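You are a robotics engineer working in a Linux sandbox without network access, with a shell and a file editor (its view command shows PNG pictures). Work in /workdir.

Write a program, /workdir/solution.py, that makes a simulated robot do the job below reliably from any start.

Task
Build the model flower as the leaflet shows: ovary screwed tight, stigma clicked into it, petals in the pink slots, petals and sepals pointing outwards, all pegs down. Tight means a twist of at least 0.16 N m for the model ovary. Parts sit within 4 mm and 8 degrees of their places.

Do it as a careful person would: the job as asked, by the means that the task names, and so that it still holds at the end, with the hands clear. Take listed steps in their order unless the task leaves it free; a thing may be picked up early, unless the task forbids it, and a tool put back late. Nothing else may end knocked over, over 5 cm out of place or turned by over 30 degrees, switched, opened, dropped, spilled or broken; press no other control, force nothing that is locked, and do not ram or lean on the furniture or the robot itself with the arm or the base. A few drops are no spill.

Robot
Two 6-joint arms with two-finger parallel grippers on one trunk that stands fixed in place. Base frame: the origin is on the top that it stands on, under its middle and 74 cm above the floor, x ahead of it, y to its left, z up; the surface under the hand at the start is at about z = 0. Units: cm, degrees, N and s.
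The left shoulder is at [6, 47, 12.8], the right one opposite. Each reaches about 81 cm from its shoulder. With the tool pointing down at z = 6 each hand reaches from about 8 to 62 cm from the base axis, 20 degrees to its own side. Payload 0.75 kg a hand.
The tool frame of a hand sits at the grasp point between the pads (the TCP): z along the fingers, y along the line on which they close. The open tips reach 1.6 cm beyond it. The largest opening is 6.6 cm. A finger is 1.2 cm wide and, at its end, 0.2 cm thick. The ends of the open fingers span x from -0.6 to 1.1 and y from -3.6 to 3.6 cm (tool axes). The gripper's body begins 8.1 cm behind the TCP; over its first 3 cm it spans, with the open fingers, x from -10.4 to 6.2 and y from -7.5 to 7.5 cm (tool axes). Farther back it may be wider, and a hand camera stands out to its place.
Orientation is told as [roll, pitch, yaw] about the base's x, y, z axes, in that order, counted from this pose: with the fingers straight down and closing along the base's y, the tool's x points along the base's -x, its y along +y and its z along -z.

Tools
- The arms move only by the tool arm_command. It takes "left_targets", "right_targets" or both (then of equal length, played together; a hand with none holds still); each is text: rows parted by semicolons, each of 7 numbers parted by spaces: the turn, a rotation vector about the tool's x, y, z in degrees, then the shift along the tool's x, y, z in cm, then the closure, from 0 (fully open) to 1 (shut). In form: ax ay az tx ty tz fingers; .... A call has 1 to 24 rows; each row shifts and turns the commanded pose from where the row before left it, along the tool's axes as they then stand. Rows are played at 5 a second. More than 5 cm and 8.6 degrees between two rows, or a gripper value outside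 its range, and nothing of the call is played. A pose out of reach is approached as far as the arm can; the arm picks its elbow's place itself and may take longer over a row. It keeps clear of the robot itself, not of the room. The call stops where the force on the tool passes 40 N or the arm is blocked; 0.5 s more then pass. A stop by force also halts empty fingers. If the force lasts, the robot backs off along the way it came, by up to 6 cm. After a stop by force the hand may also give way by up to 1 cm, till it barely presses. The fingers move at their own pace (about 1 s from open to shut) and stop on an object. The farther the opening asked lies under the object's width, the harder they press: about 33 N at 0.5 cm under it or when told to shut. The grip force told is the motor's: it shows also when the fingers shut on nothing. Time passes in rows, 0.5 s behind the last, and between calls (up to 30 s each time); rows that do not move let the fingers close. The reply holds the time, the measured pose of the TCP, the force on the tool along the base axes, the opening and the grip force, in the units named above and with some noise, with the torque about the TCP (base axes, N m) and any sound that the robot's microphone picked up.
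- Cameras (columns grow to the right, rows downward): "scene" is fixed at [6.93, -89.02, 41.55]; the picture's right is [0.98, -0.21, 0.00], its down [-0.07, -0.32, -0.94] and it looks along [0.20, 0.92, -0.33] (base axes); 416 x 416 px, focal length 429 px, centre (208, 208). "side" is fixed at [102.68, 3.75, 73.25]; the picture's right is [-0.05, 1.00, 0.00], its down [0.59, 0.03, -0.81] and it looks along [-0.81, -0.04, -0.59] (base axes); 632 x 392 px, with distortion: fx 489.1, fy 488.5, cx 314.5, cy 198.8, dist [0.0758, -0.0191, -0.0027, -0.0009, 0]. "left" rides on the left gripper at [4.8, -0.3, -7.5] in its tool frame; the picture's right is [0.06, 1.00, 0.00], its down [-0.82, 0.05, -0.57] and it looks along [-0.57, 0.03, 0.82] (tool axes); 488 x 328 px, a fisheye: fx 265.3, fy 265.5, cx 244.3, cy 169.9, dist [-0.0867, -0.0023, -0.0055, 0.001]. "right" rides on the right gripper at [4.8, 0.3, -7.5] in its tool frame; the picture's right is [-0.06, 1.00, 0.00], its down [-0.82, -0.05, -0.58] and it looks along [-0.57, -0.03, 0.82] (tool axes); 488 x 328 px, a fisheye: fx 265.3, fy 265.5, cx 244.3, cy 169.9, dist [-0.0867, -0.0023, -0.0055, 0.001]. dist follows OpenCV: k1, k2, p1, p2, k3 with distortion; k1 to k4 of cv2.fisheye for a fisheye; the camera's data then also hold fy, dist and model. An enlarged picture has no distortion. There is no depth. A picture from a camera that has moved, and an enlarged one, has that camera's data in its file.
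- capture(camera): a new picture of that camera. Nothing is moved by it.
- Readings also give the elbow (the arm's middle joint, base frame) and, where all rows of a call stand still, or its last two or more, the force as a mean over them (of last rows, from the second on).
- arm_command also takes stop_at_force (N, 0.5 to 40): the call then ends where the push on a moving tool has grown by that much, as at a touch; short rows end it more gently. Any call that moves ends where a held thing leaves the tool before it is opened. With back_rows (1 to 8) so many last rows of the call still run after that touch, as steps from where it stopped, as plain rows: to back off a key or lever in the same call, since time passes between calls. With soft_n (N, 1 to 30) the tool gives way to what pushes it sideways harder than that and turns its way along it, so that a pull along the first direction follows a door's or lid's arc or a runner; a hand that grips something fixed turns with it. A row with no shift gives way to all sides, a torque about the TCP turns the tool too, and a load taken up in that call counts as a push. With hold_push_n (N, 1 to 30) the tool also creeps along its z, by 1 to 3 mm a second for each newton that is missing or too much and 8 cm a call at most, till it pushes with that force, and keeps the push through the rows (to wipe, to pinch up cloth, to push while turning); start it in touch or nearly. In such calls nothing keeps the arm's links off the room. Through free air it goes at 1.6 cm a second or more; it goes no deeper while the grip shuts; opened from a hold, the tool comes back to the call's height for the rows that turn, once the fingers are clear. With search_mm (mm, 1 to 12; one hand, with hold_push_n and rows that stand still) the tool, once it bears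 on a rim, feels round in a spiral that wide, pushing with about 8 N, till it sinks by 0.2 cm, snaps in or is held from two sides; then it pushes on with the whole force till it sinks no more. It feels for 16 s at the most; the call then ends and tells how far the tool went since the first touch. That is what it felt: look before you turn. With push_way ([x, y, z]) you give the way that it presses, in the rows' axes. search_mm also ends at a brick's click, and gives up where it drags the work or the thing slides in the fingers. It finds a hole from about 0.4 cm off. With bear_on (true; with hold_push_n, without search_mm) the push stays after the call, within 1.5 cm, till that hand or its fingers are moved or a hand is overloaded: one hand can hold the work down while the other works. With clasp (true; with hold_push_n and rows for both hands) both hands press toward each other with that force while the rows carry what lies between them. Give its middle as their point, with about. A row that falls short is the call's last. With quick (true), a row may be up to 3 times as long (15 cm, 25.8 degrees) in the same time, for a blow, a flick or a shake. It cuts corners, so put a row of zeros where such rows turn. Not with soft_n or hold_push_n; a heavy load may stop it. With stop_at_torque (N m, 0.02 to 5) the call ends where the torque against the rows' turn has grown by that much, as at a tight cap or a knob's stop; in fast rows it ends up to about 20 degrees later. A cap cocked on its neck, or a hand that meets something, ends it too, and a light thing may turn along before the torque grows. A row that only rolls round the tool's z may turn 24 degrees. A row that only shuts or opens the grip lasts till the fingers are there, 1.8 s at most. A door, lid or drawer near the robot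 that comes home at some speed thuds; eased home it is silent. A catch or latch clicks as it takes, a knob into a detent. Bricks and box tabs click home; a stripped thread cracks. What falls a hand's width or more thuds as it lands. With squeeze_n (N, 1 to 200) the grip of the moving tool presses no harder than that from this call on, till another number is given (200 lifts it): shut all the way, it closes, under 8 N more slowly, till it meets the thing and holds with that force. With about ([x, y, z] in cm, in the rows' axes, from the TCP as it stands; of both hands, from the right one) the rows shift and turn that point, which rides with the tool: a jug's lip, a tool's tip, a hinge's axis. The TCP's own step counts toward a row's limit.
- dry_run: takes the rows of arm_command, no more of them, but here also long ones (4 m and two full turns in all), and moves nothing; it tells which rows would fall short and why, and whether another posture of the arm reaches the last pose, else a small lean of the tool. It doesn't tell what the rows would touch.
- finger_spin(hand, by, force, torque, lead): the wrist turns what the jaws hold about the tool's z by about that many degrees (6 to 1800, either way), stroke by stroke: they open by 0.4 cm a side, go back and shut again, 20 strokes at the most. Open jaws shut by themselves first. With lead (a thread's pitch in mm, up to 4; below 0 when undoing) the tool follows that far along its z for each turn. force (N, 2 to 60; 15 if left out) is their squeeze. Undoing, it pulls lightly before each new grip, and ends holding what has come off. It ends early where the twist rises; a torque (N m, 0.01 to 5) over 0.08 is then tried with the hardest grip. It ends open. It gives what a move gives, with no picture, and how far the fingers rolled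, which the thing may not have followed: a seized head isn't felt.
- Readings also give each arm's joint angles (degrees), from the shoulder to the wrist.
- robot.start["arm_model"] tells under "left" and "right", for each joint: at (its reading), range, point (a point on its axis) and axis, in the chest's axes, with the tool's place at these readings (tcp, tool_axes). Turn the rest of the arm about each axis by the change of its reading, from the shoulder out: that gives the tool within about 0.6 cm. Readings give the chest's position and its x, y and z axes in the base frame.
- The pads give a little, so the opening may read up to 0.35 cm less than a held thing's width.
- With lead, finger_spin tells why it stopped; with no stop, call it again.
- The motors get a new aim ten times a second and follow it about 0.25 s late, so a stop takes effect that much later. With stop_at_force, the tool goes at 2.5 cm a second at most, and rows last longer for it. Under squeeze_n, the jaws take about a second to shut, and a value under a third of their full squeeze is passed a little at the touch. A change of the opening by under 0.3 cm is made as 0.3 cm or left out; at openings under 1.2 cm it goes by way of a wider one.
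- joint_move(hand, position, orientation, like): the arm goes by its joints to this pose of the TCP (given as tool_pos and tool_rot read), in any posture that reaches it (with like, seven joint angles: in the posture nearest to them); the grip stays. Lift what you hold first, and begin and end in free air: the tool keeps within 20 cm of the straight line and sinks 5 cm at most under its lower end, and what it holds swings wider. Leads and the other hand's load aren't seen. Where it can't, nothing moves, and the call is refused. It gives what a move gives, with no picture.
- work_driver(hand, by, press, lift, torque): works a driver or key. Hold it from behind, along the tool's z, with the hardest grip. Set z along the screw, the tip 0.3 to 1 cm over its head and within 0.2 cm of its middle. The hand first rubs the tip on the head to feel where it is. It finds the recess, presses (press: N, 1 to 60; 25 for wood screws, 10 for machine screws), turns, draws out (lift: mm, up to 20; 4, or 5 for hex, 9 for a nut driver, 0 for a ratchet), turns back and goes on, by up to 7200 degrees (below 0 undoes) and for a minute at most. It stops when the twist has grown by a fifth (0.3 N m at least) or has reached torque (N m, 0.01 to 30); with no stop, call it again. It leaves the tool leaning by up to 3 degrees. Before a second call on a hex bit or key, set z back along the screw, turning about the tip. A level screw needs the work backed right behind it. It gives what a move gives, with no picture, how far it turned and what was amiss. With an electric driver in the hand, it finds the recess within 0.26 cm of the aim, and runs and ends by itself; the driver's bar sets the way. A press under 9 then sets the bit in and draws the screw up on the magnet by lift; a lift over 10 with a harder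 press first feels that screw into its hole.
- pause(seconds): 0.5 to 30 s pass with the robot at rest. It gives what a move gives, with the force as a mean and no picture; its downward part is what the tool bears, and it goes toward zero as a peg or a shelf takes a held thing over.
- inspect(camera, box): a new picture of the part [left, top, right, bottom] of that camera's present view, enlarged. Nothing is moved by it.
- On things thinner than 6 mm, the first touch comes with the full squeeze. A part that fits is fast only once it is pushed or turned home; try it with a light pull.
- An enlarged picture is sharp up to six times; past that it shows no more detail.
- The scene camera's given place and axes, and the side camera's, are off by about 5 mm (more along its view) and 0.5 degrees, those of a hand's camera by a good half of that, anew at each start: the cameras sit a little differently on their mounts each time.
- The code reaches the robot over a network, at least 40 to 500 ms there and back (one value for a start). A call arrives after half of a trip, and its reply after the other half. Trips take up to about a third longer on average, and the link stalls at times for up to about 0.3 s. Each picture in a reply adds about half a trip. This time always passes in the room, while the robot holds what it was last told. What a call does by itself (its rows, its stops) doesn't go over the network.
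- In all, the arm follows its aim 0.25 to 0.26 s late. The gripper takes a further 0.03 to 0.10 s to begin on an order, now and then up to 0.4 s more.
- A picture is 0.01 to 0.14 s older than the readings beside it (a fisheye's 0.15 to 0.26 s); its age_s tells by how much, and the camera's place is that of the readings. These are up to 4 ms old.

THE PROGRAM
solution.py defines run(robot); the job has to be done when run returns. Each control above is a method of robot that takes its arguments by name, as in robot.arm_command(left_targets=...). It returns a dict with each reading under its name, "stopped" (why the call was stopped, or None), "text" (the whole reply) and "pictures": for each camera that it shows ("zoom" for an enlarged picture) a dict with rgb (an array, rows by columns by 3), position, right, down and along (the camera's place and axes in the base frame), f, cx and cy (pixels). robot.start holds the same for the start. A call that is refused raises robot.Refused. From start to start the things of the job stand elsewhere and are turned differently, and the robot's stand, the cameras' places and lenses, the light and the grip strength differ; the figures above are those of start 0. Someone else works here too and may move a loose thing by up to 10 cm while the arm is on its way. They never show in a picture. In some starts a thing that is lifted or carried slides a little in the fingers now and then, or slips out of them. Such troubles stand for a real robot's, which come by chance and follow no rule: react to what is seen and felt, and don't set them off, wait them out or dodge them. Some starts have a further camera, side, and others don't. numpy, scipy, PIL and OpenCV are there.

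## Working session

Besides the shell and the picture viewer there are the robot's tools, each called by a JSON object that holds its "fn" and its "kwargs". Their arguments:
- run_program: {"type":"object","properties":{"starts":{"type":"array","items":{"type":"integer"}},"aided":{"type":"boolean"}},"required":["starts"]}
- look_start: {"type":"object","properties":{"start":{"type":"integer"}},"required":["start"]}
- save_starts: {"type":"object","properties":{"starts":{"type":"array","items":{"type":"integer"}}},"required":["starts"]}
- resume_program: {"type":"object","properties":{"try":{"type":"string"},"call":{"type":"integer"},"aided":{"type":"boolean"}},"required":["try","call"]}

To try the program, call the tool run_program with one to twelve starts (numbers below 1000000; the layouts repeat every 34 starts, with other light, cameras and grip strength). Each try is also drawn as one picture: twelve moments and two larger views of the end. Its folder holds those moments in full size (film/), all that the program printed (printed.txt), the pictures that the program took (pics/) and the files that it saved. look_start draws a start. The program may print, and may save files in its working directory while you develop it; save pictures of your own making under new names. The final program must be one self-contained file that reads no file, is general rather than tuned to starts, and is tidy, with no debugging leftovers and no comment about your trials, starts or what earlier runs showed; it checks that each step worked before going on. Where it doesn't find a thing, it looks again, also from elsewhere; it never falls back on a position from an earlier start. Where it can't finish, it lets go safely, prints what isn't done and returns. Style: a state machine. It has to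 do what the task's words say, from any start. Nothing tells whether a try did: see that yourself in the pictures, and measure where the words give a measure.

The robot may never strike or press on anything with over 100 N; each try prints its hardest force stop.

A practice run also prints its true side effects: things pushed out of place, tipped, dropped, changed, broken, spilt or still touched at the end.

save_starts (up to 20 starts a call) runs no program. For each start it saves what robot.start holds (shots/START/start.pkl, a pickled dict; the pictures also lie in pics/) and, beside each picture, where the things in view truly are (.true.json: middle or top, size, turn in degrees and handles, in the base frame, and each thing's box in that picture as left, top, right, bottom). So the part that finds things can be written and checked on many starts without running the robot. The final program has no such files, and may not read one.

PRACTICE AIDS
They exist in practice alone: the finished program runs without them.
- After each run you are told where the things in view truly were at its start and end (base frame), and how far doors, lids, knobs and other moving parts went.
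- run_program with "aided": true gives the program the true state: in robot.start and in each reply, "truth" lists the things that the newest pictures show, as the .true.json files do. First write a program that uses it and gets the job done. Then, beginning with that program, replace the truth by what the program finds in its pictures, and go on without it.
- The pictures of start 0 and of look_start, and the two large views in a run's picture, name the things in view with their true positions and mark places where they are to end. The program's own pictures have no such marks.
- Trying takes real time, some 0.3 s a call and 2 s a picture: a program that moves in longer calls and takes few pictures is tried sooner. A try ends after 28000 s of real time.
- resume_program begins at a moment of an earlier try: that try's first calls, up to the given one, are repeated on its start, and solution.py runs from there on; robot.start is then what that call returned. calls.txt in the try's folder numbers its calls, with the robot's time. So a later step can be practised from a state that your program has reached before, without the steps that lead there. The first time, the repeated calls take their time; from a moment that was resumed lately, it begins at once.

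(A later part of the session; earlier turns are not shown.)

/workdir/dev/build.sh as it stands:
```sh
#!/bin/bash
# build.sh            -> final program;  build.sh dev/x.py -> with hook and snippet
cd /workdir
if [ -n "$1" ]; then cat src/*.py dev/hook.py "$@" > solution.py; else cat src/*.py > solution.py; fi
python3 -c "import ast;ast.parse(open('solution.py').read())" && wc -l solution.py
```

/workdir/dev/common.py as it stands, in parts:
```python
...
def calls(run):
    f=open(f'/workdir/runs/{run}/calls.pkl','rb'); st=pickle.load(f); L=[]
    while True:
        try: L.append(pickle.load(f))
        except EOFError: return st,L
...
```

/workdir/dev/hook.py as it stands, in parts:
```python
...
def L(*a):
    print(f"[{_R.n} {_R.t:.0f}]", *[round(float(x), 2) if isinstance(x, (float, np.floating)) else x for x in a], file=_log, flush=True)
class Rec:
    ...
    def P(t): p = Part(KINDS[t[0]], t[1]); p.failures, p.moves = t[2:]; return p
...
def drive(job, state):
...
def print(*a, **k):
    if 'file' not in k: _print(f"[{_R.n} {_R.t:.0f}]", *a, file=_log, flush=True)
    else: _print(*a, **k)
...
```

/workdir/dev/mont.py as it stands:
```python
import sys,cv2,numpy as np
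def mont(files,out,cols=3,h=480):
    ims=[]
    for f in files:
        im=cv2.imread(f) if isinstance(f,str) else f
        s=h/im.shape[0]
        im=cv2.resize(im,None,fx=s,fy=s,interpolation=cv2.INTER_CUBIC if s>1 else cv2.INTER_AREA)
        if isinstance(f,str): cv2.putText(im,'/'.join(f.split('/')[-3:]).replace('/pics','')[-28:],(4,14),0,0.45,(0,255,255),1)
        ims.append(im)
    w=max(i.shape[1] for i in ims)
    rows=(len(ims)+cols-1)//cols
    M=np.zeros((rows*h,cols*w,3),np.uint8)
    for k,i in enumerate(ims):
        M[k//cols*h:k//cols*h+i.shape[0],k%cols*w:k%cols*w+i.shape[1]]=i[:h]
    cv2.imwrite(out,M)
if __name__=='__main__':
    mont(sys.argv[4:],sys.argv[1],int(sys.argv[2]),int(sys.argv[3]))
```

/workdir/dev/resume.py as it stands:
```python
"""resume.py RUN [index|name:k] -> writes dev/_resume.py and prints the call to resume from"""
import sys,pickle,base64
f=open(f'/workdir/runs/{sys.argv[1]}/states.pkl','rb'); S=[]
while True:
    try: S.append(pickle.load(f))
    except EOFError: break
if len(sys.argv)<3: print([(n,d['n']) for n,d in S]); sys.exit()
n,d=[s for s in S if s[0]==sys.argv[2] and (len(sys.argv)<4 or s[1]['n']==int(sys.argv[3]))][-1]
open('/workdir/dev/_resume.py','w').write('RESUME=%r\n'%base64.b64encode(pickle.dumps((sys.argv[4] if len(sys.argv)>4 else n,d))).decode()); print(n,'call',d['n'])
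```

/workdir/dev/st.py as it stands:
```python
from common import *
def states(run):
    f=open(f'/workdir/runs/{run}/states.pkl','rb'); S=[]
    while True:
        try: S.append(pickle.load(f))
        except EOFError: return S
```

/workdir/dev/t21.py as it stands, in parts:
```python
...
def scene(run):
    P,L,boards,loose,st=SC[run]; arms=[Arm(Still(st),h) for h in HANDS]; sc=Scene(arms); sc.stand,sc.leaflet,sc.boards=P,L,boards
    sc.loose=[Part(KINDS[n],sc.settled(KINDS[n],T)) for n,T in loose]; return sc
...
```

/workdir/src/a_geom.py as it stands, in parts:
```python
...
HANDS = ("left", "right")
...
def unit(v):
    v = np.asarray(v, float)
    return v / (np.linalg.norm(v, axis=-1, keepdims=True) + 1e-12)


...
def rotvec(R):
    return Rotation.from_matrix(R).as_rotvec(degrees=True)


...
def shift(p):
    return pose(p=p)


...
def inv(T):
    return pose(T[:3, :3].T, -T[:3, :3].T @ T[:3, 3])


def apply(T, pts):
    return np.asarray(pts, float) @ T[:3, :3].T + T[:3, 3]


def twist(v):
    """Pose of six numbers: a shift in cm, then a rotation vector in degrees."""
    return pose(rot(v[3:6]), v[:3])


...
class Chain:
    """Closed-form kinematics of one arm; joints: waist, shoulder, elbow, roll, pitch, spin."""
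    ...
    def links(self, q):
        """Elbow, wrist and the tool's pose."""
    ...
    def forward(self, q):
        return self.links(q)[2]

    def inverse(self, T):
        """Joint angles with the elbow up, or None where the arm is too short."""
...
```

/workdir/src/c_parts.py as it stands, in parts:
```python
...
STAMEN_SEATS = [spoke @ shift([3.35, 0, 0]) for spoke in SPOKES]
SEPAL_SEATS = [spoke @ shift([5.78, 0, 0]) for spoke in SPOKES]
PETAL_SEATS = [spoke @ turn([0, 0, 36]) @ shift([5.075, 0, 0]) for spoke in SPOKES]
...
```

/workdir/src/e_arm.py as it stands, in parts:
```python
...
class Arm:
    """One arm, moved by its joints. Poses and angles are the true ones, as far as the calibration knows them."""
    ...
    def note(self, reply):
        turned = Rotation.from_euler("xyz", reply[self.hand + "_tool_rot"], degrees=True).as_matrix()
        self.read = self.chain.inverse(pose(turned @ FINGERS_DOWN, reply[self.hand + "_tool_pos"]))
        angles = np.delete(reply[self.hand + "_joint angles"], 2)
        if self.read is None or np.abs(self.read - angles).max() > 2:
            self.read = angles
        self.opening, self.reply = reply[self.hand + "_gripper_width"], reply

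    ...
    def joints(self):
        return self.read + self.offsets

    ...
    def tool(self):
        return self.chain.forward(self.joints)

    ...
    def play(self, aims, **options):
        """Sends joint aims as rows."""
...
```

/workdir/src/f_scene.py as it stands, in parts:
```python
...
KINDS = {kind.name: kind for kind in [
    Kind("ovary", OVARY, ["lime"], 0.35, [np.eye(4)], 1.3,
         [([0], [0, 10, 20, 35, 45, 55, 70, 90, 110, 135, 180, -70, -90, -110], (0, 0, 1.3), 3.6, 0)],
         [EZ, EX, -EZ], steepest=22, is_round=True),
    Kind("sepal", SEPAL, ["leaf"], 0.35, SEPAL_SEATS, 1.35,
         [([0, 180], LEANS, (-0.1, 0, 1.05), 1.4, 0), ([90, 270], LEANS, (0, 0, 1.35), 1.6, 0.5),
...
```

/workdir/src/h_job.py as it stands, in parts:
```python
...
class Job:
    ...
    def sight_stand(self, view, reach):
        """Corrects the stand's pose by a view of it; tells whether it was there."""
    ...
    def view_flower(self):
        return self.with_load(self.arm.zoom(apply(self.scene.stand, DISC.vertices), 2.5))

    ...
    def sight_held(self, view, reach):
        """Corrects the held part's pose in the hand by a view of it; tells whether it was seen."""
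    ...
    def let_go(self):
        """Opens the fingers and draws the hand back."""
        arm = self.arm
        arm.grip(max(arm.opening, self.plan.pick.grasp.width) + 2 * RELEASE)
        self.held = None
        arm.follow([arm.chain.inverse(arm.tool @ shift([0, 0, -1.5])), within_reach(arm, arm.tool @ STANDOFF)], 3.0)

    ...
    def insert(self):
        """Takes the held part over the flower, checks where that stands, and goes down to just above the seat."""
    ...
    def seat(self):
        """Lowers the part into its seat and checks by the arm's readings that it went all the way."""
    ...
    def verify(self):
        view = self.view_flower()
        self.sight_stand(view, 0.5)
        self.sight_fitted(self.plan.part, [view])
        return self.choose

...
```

```bash
cd /workdir; cat > dev/seats.py <<'EOF'
import sys; sys.path.insert(0,'dev')
from st import *
np.set_printoptions(precision=2)
for run in sys.argv[1:]:
  S=states(run); st,L=calls(run)
  for i,(n,d) in enumerate(S):
    if n=='seat' and d['n']<len(L):
        h=d['arm']; a=d['arms'][h]; c=Chain.__new__(Chain); c.__dict__.update(a['chain']); held=d['job']['held']
        A=Arm.__new__(Arm); A.__dict__.update(a); A.chain=c; A.hand=h
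        q0=A.joints.copy(); A.note(L[d['n']][2]); q1=A.joints
        kind=KINDS[d['plan'][0][0]]; seat=d['scene'][0]@kind.seats[d['plan'][4]]
        f=lambda q: apply(inv(seat)@c.forward(q)@held,kind.foot)-kind.foot
        rad=unit((seat[:3,3]-c.shoulder)*[1,1,0])@seat[:3,:3]
        print(d['n'],kind.name[:3],h[0],'hov',f(q0),'end',f(q1),'dq',q1-q0,'rad',rad[:2],'tilt',rotvec((inv(seat)@c.forward(q0)@held)[:3,:3])[:2].round(1),'el %.0f'%q0[2])
EOF
python3 dev/seats.py 017_start10
```

```text
0 ova l hov [ 0.02 -0.08  2.17] end [ 0.05 -0.    0.41] dq [ 0.01  1.92  0.05 -0.02  0.09  0.26] rad [-0.59 -0.81] tilt [-0.2  1. ] el 56
52 sep r hov [0.03 0.05 2.08] end [-0.07 -0.04  0.09] dq [-0.    2.48 -0.1   0.29 -0.13  0.03] rad [-0.82  0.57] tilt [0.5 0.8] el 74
67 sep r hov [0.02 0.09 2.05] end [-0.13 -0.03  0.32] dq [-0.    1.91 -0.09  0.22  0.27 -0.05] rad [0.33 0.94] tilt [ 0.4 -0.5] el 41
83 sep r hov [-0.01  0.04  2.17] end [-0.05  0.01 -0.01] dq [ 0.02  3.31 -1.86 -0.15  1.21  0.06] rad [ 0.47 -0.88] tilt [-1.4  0.1] el 38
100 sep r hov [0.1  0.06 1.91] end [0.35 0.08 1.42] dq [-0.01  1.17 -1.21  0.03  0.34 -0.01] rad [1.   0.07] tilt [ 0.2 -1.2] el 45
108 sep r hov [ 0.12 -0.02  1.91] end [0.21 0.   1.44] dq [ 0.03  0.78 -0.56 -0.04  0.19  0.43] rad [1.   0.07] tilt [-0.1 -0.4] el 43
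114 sep r hov [0.02 0.01 2.14] end [ 0.08 -0.    1.39] dq [-0.01  0.85 -0.18 -0.04 -0.06  0.01] rad [1.   0.07] tilt [-0.2 -0.2] el 43
122 sep r hov [0.02 0.06 2.  ] end [-0.1   0.03  0.2 ] dq [-0.02  1.67  0.22 -0.   -0.07 -0.08] rad [1.   0.07] tilt [-0.2 -0.8] el 45
141 sep r hov [ 0.01 -0.06  1.99] end [-0.02  0.06  0.07] dq [-0.02  2.44 -0.24 -0.2   0.21 -0.07] rad [-0.71 -0.71] tilt [-0.8  0.3] el 73
159 pet l hov [0.02 0.01 2.09] end [-0.05  0.02  0.3 ] dq [ 0.04  1.39  0.82 -0.09 -0.72  0.06] rad [ 0.96 -0.28] tilt [-0.  -0.9] el 50
178 pet l hov [-0.09  0.02  2.2 ] end [-0.07 -0.12  0.15] dq [-0.14  2.46 -0.07  0.15  0.19  0.12] rad [-0.52  0.85] tilt [1.3 0.7] el 69
193 pet l hov [0.03 0.01 2.12] end [-0.06  0.19  0.05] dq [ 0.22  2.61 -0.11  0.06 -0.12  0.06] rad [-0.94 -0.35] tilt [-0.4  0.8] el 73
209 pet l hov [-0.05  0.01  2.11] end [-0.08 -0.1   0.04] dq [ 0.03  2.54 -0.67  0.07  0.63 -0.42] rad [0.65 0.76] tilt [ 1.  -0.8] el 43
231 pet l hov [ 0.03 -0.03  2.25] end [-0.    0.03  0.54] dq [ 0.01  1.92 -0.06  0.07  0.06  0.  ] rad [ 0.1 -1. ] tilt [-0.6 -0.5] el 54
240 pet l hov [ 0.03 -0.03  1.84] end [-0.01 -0.11  0.02] dq [ 0.06  1.98  0.06  0.   -0.43  0.13] rad [ 0.1  -0.99] tilt [-1.   0.1] el 56
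262 sti r hov [-0.12 -0.02  1.76] end [ 0.09 -0.    0.29] dq [ 0.    2.27 -1.11  0.01  0.62  0.04] rad [1.   0.08] tilt [-0.  -1.3] el 48
```

```bash
cd /workdir; cat > dev/stiff.py <<'EOF'
import sys; sys.path.insert(0,'dev')
from st import *
np.set_printoptions(precision=3)
for run in sys.argv[1:]:
  S=states(run); st,L=calls(run); D={h:[] for h in HANDS}
  aim={}
  # integrate rows from the first state's aim
  ch={}
  for h in HANDS:
    a=S[0][1]['arms'][h]; c=Chain.__new__(Chain); c.__dict__.update(a['chain']); ch[h]=c
  byn={d['n']:d for n,d in S}
  for i,(n,kw,o) in enumerate(L):
    if i in byn: aim={h:(ch[h].forward(byn[i]['arms'][h]['aim']) if byn[i]['arms'][h]['sure'] else None) for h in HANDS}
    if n=='joint_move': aim[kw['hand']]=None
    if n!='arm_command': continue
    for h in HANDS:
      if h+'_targets' in kw and aim.get(h) is not None:
        if o['stopped']: aim[h]=None; continue
        for r in kw[h+'_targets'].split(';'):
            v=np.array(r.split(),float); aim[h]=aim[h]@twist([*v[3:6],*v[:3]])
        A=Arm.__new__(Arm); A.chain=c=ch[h]; A.hand=h; A.note(o); q=A.read; T=c.forward(q)
        J=np.column_stack([np.concatenate([(c.forward(q+.01*e)[:3,3]-T[:3,3])/100,np.radians(rotvec(c.forward(q+.01*e)[:3,:3]@T[:3,:3].T))])/np.radians(.01) for e in np.eye(6)])
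        tau=-J.T@np.concatenate([o[h+'_wrist_force'],o[h+'_torque']])
        e,w,_=c.links(q); r=lambda p: np.linalg.norm((p-c.shoulder)[:2])*np.sign((p-c.shoulder)[:2]@(w-c.shoulder)[:2])
        D[h].append((c.inverse(aim[h])-q,tau,[1,r(e),r(w),r(T[:3,3])]))
  for h in HANDS:
    if len(D[h])<10: continue
    lag,tau,g=(np.array(x) for x in zip(*D[h])); print(run,h,len(lag))
    for k in range(6):
        X=np.column_stack([lag[:,k],g]); b=np.linalg.lstsq(X,tau[:,k],rcond=None)[0]
        print(k,'K Nm/deg',b[0].round(3),'sag coef',-b[1:]/b[0],'rms',np.std(X@b-tau[:,k]).round(3),'sd tau',tau[:,k].std().round(3))
EOF
python3 dev/stiff.py 017_start10 013_start16
```

```text
017_start10 left 93
0 K Nm/deg 0.261 sag coef [-2.009 -0.077  0.194 -0.123] rms 0.249 sd tau 0.259
1 K Nm/deg 0.574 sag coef [-1.084 -0.021  0.104 -0.095] rms 0.804 sd tau 0.892
2 K Nm/deg 0.067 sag coef [-0.085  1.159  2.202 -2.729] rms 1.144 sd tau 1.178
3 K Nm/deg 0.1 sag coef [-2.891 -0.142  0.318 -0.205] rms 0.121 sd tau 0.124
4 K Nm/deg 0.645 sag coef [ 0.719  0.105  0.183 -0.243] rms 0.836 sd tau 0.886
5 K Nm/deg 0.074 sag coef [-0.313 -0.043  0.023  0.001] rms 0.034 sd tau 0.045
017_start10 right 91
0 K Nm/deg 0.183 sag coef [-1.644 -0.075  0.12  -0.055] rms 0.247 sd tau 0.252
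1 K Nm/deg 0.836 sag coef [-2.066 -0.067  0.069 -0.021] rms 1.213 sd tau 1.361
2 K Nm/deg 0.575 sag coef [-3.55  -0.078  0.248 -0.145] rms 1.107 sd tau 1.219
3 K Nm/deg 0.002 sag coef [34.368  2.415  4.157 -5.595] rms 0.108 sd tau 0.111
4 K Nm/deg 0.15 sag coef [ 3.306  0.328 -0.084 -0.074] rms 0.861 sd tau 0.891
5 K Nm/deg 0.09 sag coef [-0.942 -0.045  0.063 -0.021] rms 0.035 sd tau 0.043
013_start16 left 35
0 K Nm/deg 0.26 sag coef [-0.284 -0.017 -0.038  0.05 ] rms 0.187 sd tau 0.209
1 K Nm/deg 0.902 sag coef [ 0.159  0.013  0.02  -0.056] rms 0.803 sd tau 0.985
2 K Nm/deg 1.788 sag coef [ 0.02   0.01   0.002 -0.02 ] rms 0.615 sd tau 0.961
3 K Nm/deg -0.165 sag coef [ 0.844  0.029 -0.248  0.211] rms 0.16 sd tau 0.172
4 K Nm/deg 0.588 sag coef [-0.6    0.039  0.058 -0.045] rms 0.513 sd tau 0.564
5 K Nm/deg 0.114 sag coef [-0.728 -0.015  0.042 -0.022] rms 0.034 sd tau 0.057
```

```bash
cd /workdir; cat > dev/e10.py <<'EOF'
def STOP(job,state): return state.__name__=='press'
def show(job,tag):
    a=job.arm; r=a.reply; h=a.hand; kind=job.plan.part.kind
    f=apply(inv(job.scene.stand@job.plan.seat)@a.tool@job.held,kind.foot)-kind.foot
    L(tag,'foot',f,'lag',a.aim-a.read,'open',a.opening,'F',r.get(h+'_mean force'),'T',r[h+'_torque'])
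def AFTER(job,state):
    a=job.arm; R=job.robot; sc=job.scene; kind=job.plan.part.kind
    a.note(R.start); a.play([a.aim]*3); show(job,'start'); base=a.aim.copy(); q=a.joints
    foot=apply(job.held,kind.foot); P=lambda q: apply(a.chain.forward(q),foot)
    Jz=np.array([(P(q+.01*e)-P(q))[2]/100/np.radians(.01) for e in np.eye(6)]); L('Jz',Jz,'rad',unit((P(q)-a.chain.shoulder)*[1,1,0]))
    K=np.array([1.75,1.75,1.75,.5,.5,.4])
    for F in range(3,31,3):
        a.play([base-Jz*F/K]*3); show(job,f'F{F}')
        if F==3: L(a.reply['text'][-300:])
    a.play([*np.linspace(a.aim,base,6),base,base]); show(job,'back')
    v=job.view_flower(); job.sight_held(v,0.4); job.sight_stand(v,0.4); show(job,'seen')
    for up in (1,2,3,4):
        a.play([base+Jz*2*up/K]*3); show(job,f'pull{2*up}')
    a.play([*np.linspace(a.aim,base,3),base,base]); show(job,'back')
    sc.fitted.append(job.plan.part); job.let_go(); job.verify()
    drive(job,job.choose)
EOF
python3 - <<'EOF'
p='/workdir/src/c_parts.py'; s=open(p).read()
s=s.replace("shift([5.78, 0, 0])","shift([5.7, 0, 0])")
open(p,'w').write(s)
EOF
python3 dev/resume.py 017_start10 press; dev/build.sh dev/_resume.py dev/e10.py; tail -1 runs/017_start10/calls.txt
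```

```text
press call 263
1937 solution.py
339 501.4 s arm_command
```

{"fn": "resume_program", "kwargs": {"try": "017_start10", "call": 339}}

```text
start 10: the program crashed; ended at 512 s after 9 calls; force stops 1, the hardest at 42 N; side effects: bloom style is still touched; picture: runs/018_start10/film.png
truly, at the start (base frame, cm): flower model stand middle [27.4, 0.6, 6.3], turned -65.0 degrees; model petal middle [29.9, 36.0, 2.8], turned -95.0 degrees; model sepal middle [29.9, -21.1, 2.0], turned -96.0 degrees; model stamen middle [45.2, -22.7, 4.8], turned -96.0 degrees; model petal middle [29.2, 27.4, 2.8], turned -95.0 degrees; model sepal middle [29.4, -26.1, 2.0], turned -96.0 degrees; model stamen middle [44.7, -27.6, 4.8], turned -96.0 degrees; model petal middle [28.5, 18.9, 2.8], turned -95.0 degrees; model sepal middle [18.6, -32.3, 0.9], turned -165.0 degrees; model stamen middle [44.2, -32.6, 4.8], turned -96.0 degrees; model petal middle [45.3, 38.9, 1.4], turned -172.0 degrees; model sepal middle [28.3, -36.0, 2.0], turned -96.0 degrees; model stamen middle [43.7, -37.6, 4.8], turned -96.0 degrees; model petal middle [40.2, 26.5, 2.8], turned -95.0 degrees; model sepal middle [27.8, -41.0, 2.0], turned -96.0 degrees; model stamen middle [43.2, -42.6, 4.8], turned -96.0 degrees
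truly, at the end (base frame, cm): flower model stand middle [27.4, 0.6, 6.3], turned -65.0 degrees; model petal middle [18.6, 2.3, 12.3], turned 79.0 degrees; model sepal middle [28.5, -7.6, 11.4], turned -173.0 degrees; model stamen middle [45.2, -22.6, 4.8], turned -96.0 degrees; model petal middle [23.1, -7.2, 12.3], turned 151.0 degrees; model sepal middle [35.5, -0.9, 11.4], turned -101.0 degrees; model stamen middle [44.7, -27.6, 4.8], turned -96.0 degrees; model petal middle [26.3, 9.5, 12.2], turned 7.0 degrees; model sepal middle [31.4, 7.9, 11.4], turned -29.0 degrees; model stamen middle [44.1, -32.6, 4.8], turned -96.0 degrees; model petal middle [33.5, -5.9, 12.2], turned -137.0 degrees; model sepal middle [21.7, 6.7, 11.4], turned 43.0 degrees; model stamen middle [43.6, -37.5, 4.8], turned -96.0 degrees; model petal middle [35.5, 4.4, 12.2], turned -65.0 degrees; model sepal middle [19.9, -2.9, 11.4], turned 115.0 degrees; model stamen middle [43.1, -42.5, 4.8], turned -96.0 degrees
t 512.3 calls 9 pics 0
Traceback (most recent call last):
  File "solution.py", line 1911, in run
    AFTER(job, drive(job, state))
    ~~~~~^^^^^^^^^^^^^^^^^^^^^^^^
  File "solution.py", line 1929, in AFTER
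    a.play([base-Jz*F/K]*3); show(job,f'F{F}')
    ~~~~~~^^^^^^^^^^^^^^^^^
  File "solution.py", line 775, in play
    raise Stopped(self.reply["stopped"])
<run_path>.Stopped: stopped in row 3 (right hand): the force on the tool passed its limit at 42 N (the readings are from after the stop); the commanded pose is now the measured one
```

```bash
cd /workdir; cat runs/018_start10/log.txt | grep -v "trim [01] True" | cut -c1-190
```

```text
[0 0] END
[1 503] start foot [0.13 0.04 0.29] lag [ 0.02  0.37 -0.72 -0.15 -0.01  0.07] open 1.64 F [-2.47, -4.7, 7.12] T [-0.25, 0.07, 0.01]
[1 503] Jz [ 0.   -0.52 -0.31  0.02 -0.02  0.  ] rad [0.42 0.91 0.  ]
[2 504] F3 foot [0.15 0.05 0.28] lag [ 0.13  0.9   0.43 -0.51 -0.36  0.02] open 1.64 F [-0.83, -2.79, 16.49] T [-0.29, 0.13, 0.03]
[2 504] : 1.64
right_finger_force: 29.0
right_joint angles: [63.5, 32.4, 0.0, 46.2, 7.2, 94.6, -25.4]
right_elbow: [15.39, -28.11, 34.9]
right joints allow a turn about the tool's z of: [200.0, -150.0]
chest position: [-0.0, -0.0, 12.82]
chest axes: [[1.0, 0.0, 0.0002], [0.0, 1.0, 0.0], [-0.0002, 0.0, 1.0]]
[3 505] F6 foot [0.17 0.01 0.24] lag [ 0.13  1.49  1.44 -0.56 -0.6   0.09] open 1.64 F [-2.82, -7.25, 19.7] T [0.02, 0.08, 0.04]
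[4 506] F9 foot [ 0.2  -0.03  0.19] lag [ 0.13  2.41  1.84 -0.59 -0.34  0.12] open 1.64 F [-0.63, -3.26, 26.23] T [-0.21, 0.08, -0.01]
[5 507] SOUND heard: snap
[5 507] F12 foot [-0.29  0.18 -2.35] lag [-0.17  1.24  1.14 -0.6  -0.32  0.11] open 1.11 F [-1.97, -1.97, 21.52] T [-0.02, -0.29, -0.05]
[6 509] F15 foot [-0.33  0.11 -2.67] lag [-0.32  2.36  0.7  -0.26  0.54  0.16] open 1.06 F [1.22, 5.39, 25.73] T [-0.24, -0.4, -0.03]
[7 510] F18 foot [-0.33  0.11 -2.7 ] lag [-0.32  3.26  1.16 -0.39  0.72  0.17] open 1.05 F [0.7, 3.82, 32.41] T [-0.34, -0.45, 0.0]
[8 511] F21 foot [-0.33  0.12 -2.72] lag [-0.33  4.18  1.62 -0.51  0.88  0.16] open 1.05 F [-3.4, -3.92, 31.94] T [-0.09, -0.6, 0.08]
[9 512] STOPPED stopped in row 3 (right hand): the force on the tool passed its limit at 42 N (the readings are from after the stop); the commanded pose is now the measured one
[9 512] Traceback (most recent call last):
  File "solution.py", line 1911, in run
    AFTER(job, drive(job, state))
    ~~~~~^^^^^^^^^^^^^^^^^^^^^^^^
  File "solution.py", line 1929, in AFTER
    a.play([base-Jz*F/K]*3); show(job,f'F{F}')
    ~~~~~~^^^^^^^^^^^^^^^^^
  File "solution.py", line 775, in play
    raise Stopped(self.reply["stopped"])
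<run_path>.Stopped: stopped in row 3 (right hand): the force on the tool passed its limit at 42 N (the readings are from after the stop); the commanded pose is now the measured one
```

```bash
cd /workdir; python3 - <<'EOF'
import sys; sys.path.insert(0,'dev')
from common import *
st,L=calls('018_start10')
o=L[4][2]; print({k:v for k,v in o.items() if k not in('text','pictures') and 'left' not in k})
EOF
cat > dev/e10.py <<'EOF'
def STOP(job,state): return state.__name__=='press'
def show(job,tag):
    a=job.arm; r=a.reply; h=a.hand; kind=job.plan.part.kind
    f=apply(inv(job.scene.stand@job.plan.seat)@a.tool@job.held,kind.foot)-kind.foot
    L(tag,'foot',f,'lag',a.aim-a.read,'open',a.opening,'F',r.get(h+'_mean force'),'T',r[h+'_torque'])
def AFTER(job,state):
    a=job.arm; R=job.robot; sc=job.scene; kind=job.plan.part.kind
    a.note(R.start); a.play([a.aim]*3); show(job,'start'); base=a.aim.copy(); q=a.joints
    foot=apply(job.held,kind.foot); P=lambda q: apply(a.chain.forward(q),foot)
    Jz=np.array([(P(q+.01*e)-P(q))[2]/100/np.radians(.01) for e in np.eye(6)])
    K=np.array([3.2,3.2,4.0,1.5,1.5,.6])
    for F in range(4,31,2):
        a.play([base-Jz*F/K]*3); show(job,f'F{F}')
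        if 'snap' in a.reply['text']: break
    a.play([*np.linspace(a.aim,base,4),base,base]); show(job,'back')
    v=job.view_flower(); job.sight_held(v,0.4); job.sight_stand(v,0.4); show(job,'seen')
    sc.fitted.append(job.plan.part); job.let_go(); job.verify()
EOF
dev/build.sh dev/_resume.py dev/e10.py
```

```text
{'stopped': None, 't': 507.4, 'right_tool_pos': [27.14, 1.44, 18.56], 'right_tool_rot': [4.8, -6.0, 89.8], 'right_wrist_force': [-1.2, -2.0, 19.3], 'right_mean force': [-1.97, -1.97, 21.52], 'right_torque': [-0.02, -0.29, -0.05], 'right_gripper_width': 1.11, 'right_finger_force': 28.5, 'right_joint angles': [63.8, 34.7, 0.0, 47.0, 6.9, 95.0, -25.4], 'right_elbow': [15.71, -27.31, 34.1], "right joints allow a turn about the tool's z of": [200.0, -150.0], 'chest position': [-0.0, -0.0, 12.82], 'chest axes': [[1.0, 0.0, 0.0002], [0.0, 1.0, 0.0], [-0.0002, 0.0, 1.0]], 'heard': 'snap'}
1933 solution.py
```

{"fn": "resume_program", "kwargs": {"try": "017_start10", "call": 339}}

```text
start 10: the program ran to its end; ended at 515 s after 12 calls; force stops 0; side effects: none; picture: runs/019_start10/film.png
truly, at the start (base frame, cm): flower model stand middle [27.4, 0.6, 6.3], turned -65.0 degrees; model petal middle [29.9, 36.0, 2.8], turned -95.0 degrees; model sepal middle [29.9, -21.1, 2.0], turned -96.0 degrees; model stamen middle [45.2, -22.7, 4.8], turned -96.0 degrees; model petal middle [29.2, 27.4, 2.8], turned -95.0 degrees; model sepal middle [29.4, -26.1, 2.0], turned -96.0 degrees; model stamen middle [44.7, -27.6, 4.8], turned -96.0 degrees; model petal middle [28.5, 18.9, 2.8], turned -95.0 degrees; model sepal middle [18.6, -32.3, 0.9], turned -165.0 degrees; model stamen middle [44.2, -32.6, 4.8], turned -96.0 degrees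; model petal middle [45.3, 38.9, 1.4], turned -172.0 degrees; model sepal middle [28.3, -36.0, 2.0], turned -96.0 degrees; model stamen middle [43.7, -37.6, 4.8], turned -96.0 degrees; model petal middle [40.2, 26.5, 2.8], turned -95.0 degrees; model sepal middle [27.8, -41.0, 2.0], turned -96.0 degrees; model stamen middle [43.2, -42.6, 4.8], turned -96.0 degrees
truly, at the end (base frame, cm): flower model stand middle [27.4, 0.6, 6.3], turned -65.0 degrees; model petal middle [18.6, 2.3, 12.2], turned 79.0 degrees; model sepal middle [28.4, -7.6, 11.4], turned -173.0 degrees; model stamen middle [45.2, -22.6, 4.8], turned -96.0 degrees; model petal middle [23.1, -7.2, 12.2], turned 151.0 degrees; model sepal middle [35.5, -0.9, 11.4], turned -101.0 degrees; model stamen middle [44.7, -27.6, 4.8], turned -96.0 degrees; model petal middle [26.2, 9.5, 12.2], turned 7.0 degrees; model sepal middle [31.4, 7.9, 11.4], turned -29.0 degrees; model stamen middle [44.1, -32.6, 4.8], turned -96.0 degrees; model petal middle [33.5, -5.9, 12.2], turned -137.0 degrees; model sepal middle [21.7, 6.7, 11.4], turned 43.0 degrees; model stamen middle [43.6, -37.5, 4.8], turned -96.0 degrees; model petal middle [35.5, 4.4, 12.2], turned -65.0 degrees; model sepal middle [19.9, -2.9, 11.4], turned 115.0 degrees; model stamen middle [43.1, -42.5, 4.8], turned -96.0 degrees
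t 514.9 calls 12 pics 2
```

```bash
cd /workdir; cat runs/019_start10/log.txt | grep -v "trim [01] True" | cut -c1-190; python3 - <<'EOF'
import cv2
im=cv2.imread('runs/018_start10/film.png'); cv2.imwrite('view/m.png',im[600:])
EOF
```

```text
[0 0] END
[1 503] start foot [0.13 0.04 0.29] lag [ 0.02  0.37 -0.72 -0.15 -0.01  0.07] open 1.64 F [-2.47, -4.7, 7.12] T [-0.25, 0.07, 0.01]
[2 504] F4 foot [0.14 0.03 0.28] lag [ 0.01  0.56  0.39 -0.17 -0.61  0.  ] open 1.64 F [-4.03, -9.23, 10.95] T [-0.07, 0.09, 0.03]
[3 505] F6 foot [0.16 0.04 0.28] lag [ 0.03  0.95  0.44 -0.24 -0.45  0.03] open 1.64 F [-0.69, -2.39, 17.69] T [-0.25, 0.17, 0.03]
[4 506] F8 foot [0.16 0.04 0.27] lag [ 0.03  1.28  0.56 -0.27 -0.4   0.03] open 1.64 F [-3.35, -8.46, 16.08] T [-0.04, 0.12, 0.04]
[5 507] F10 foot [0.17 0.03 0.26] lag [ 0.1   1.64  0.63 -0.44 -0.28  0.11] open 1.64 F [-0.5, -2.57, 20.98] T [-0.03, 0.08, 0.02]
[6 509] F12 foot [0.21 0.01 0.23] lag [ 0.08  1.95  0.77 -0.36 -0.15  0.  ] open 1.64 F [0.62, -0.61, 24.4] T [-0.24, 0.04, -0.01]
[7 510] SOUND heard: snap
[7 510] F14 foot [-0.07 -0.05  0.11] lag [ 0.13  2.24  0.78 -0.41 -0.63  0.04] open 1.64 F [-2.5, -6.92, 21.67] T [-0.11, 0.0, 0.0]
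[8 512] back foot [-0.07 -0.05  0.11] lag [ 0.14 -0.01 -0.37 -0.21 -0.78  0.05] open 1.64 F [-3.54, -7.6, 5.74] T [-0.02, 0.03, 0.03]
[9 512]     sight_held pic 1 q 0.83 seen 0.81 n1 [-0.    0.01 -0.06 -0.1  -0.66 -0.12]
[9 512]     sight_stand pic 1 q 0.88 seen 0.45 n1 [-0.02 -0.01  0.01 -0.13 -0.   -0.13]
[9 512] seen foot [-0.01 -0.01  0.15] lag [ 0.14 -0.01 -0.37 -0.21 -0.78  0.05] open 1.64 F [-3.54, -7.6, 5.74] T [-0.02, 0.03, 0.03]
[12 515]     sight_stand pic 2 q 0.91 seen 0.49 n1 [ 0.05  0.03 -0.03  0.03 -0.14  0.04]
[12 515] fitted stigma [0.2  0.49]
[12 515]     sight_fitted pic 2 q 0.88 seen 1.00 n1 [-0.07 -0.1   0.15 -0.03 -0.48  0.16]
```

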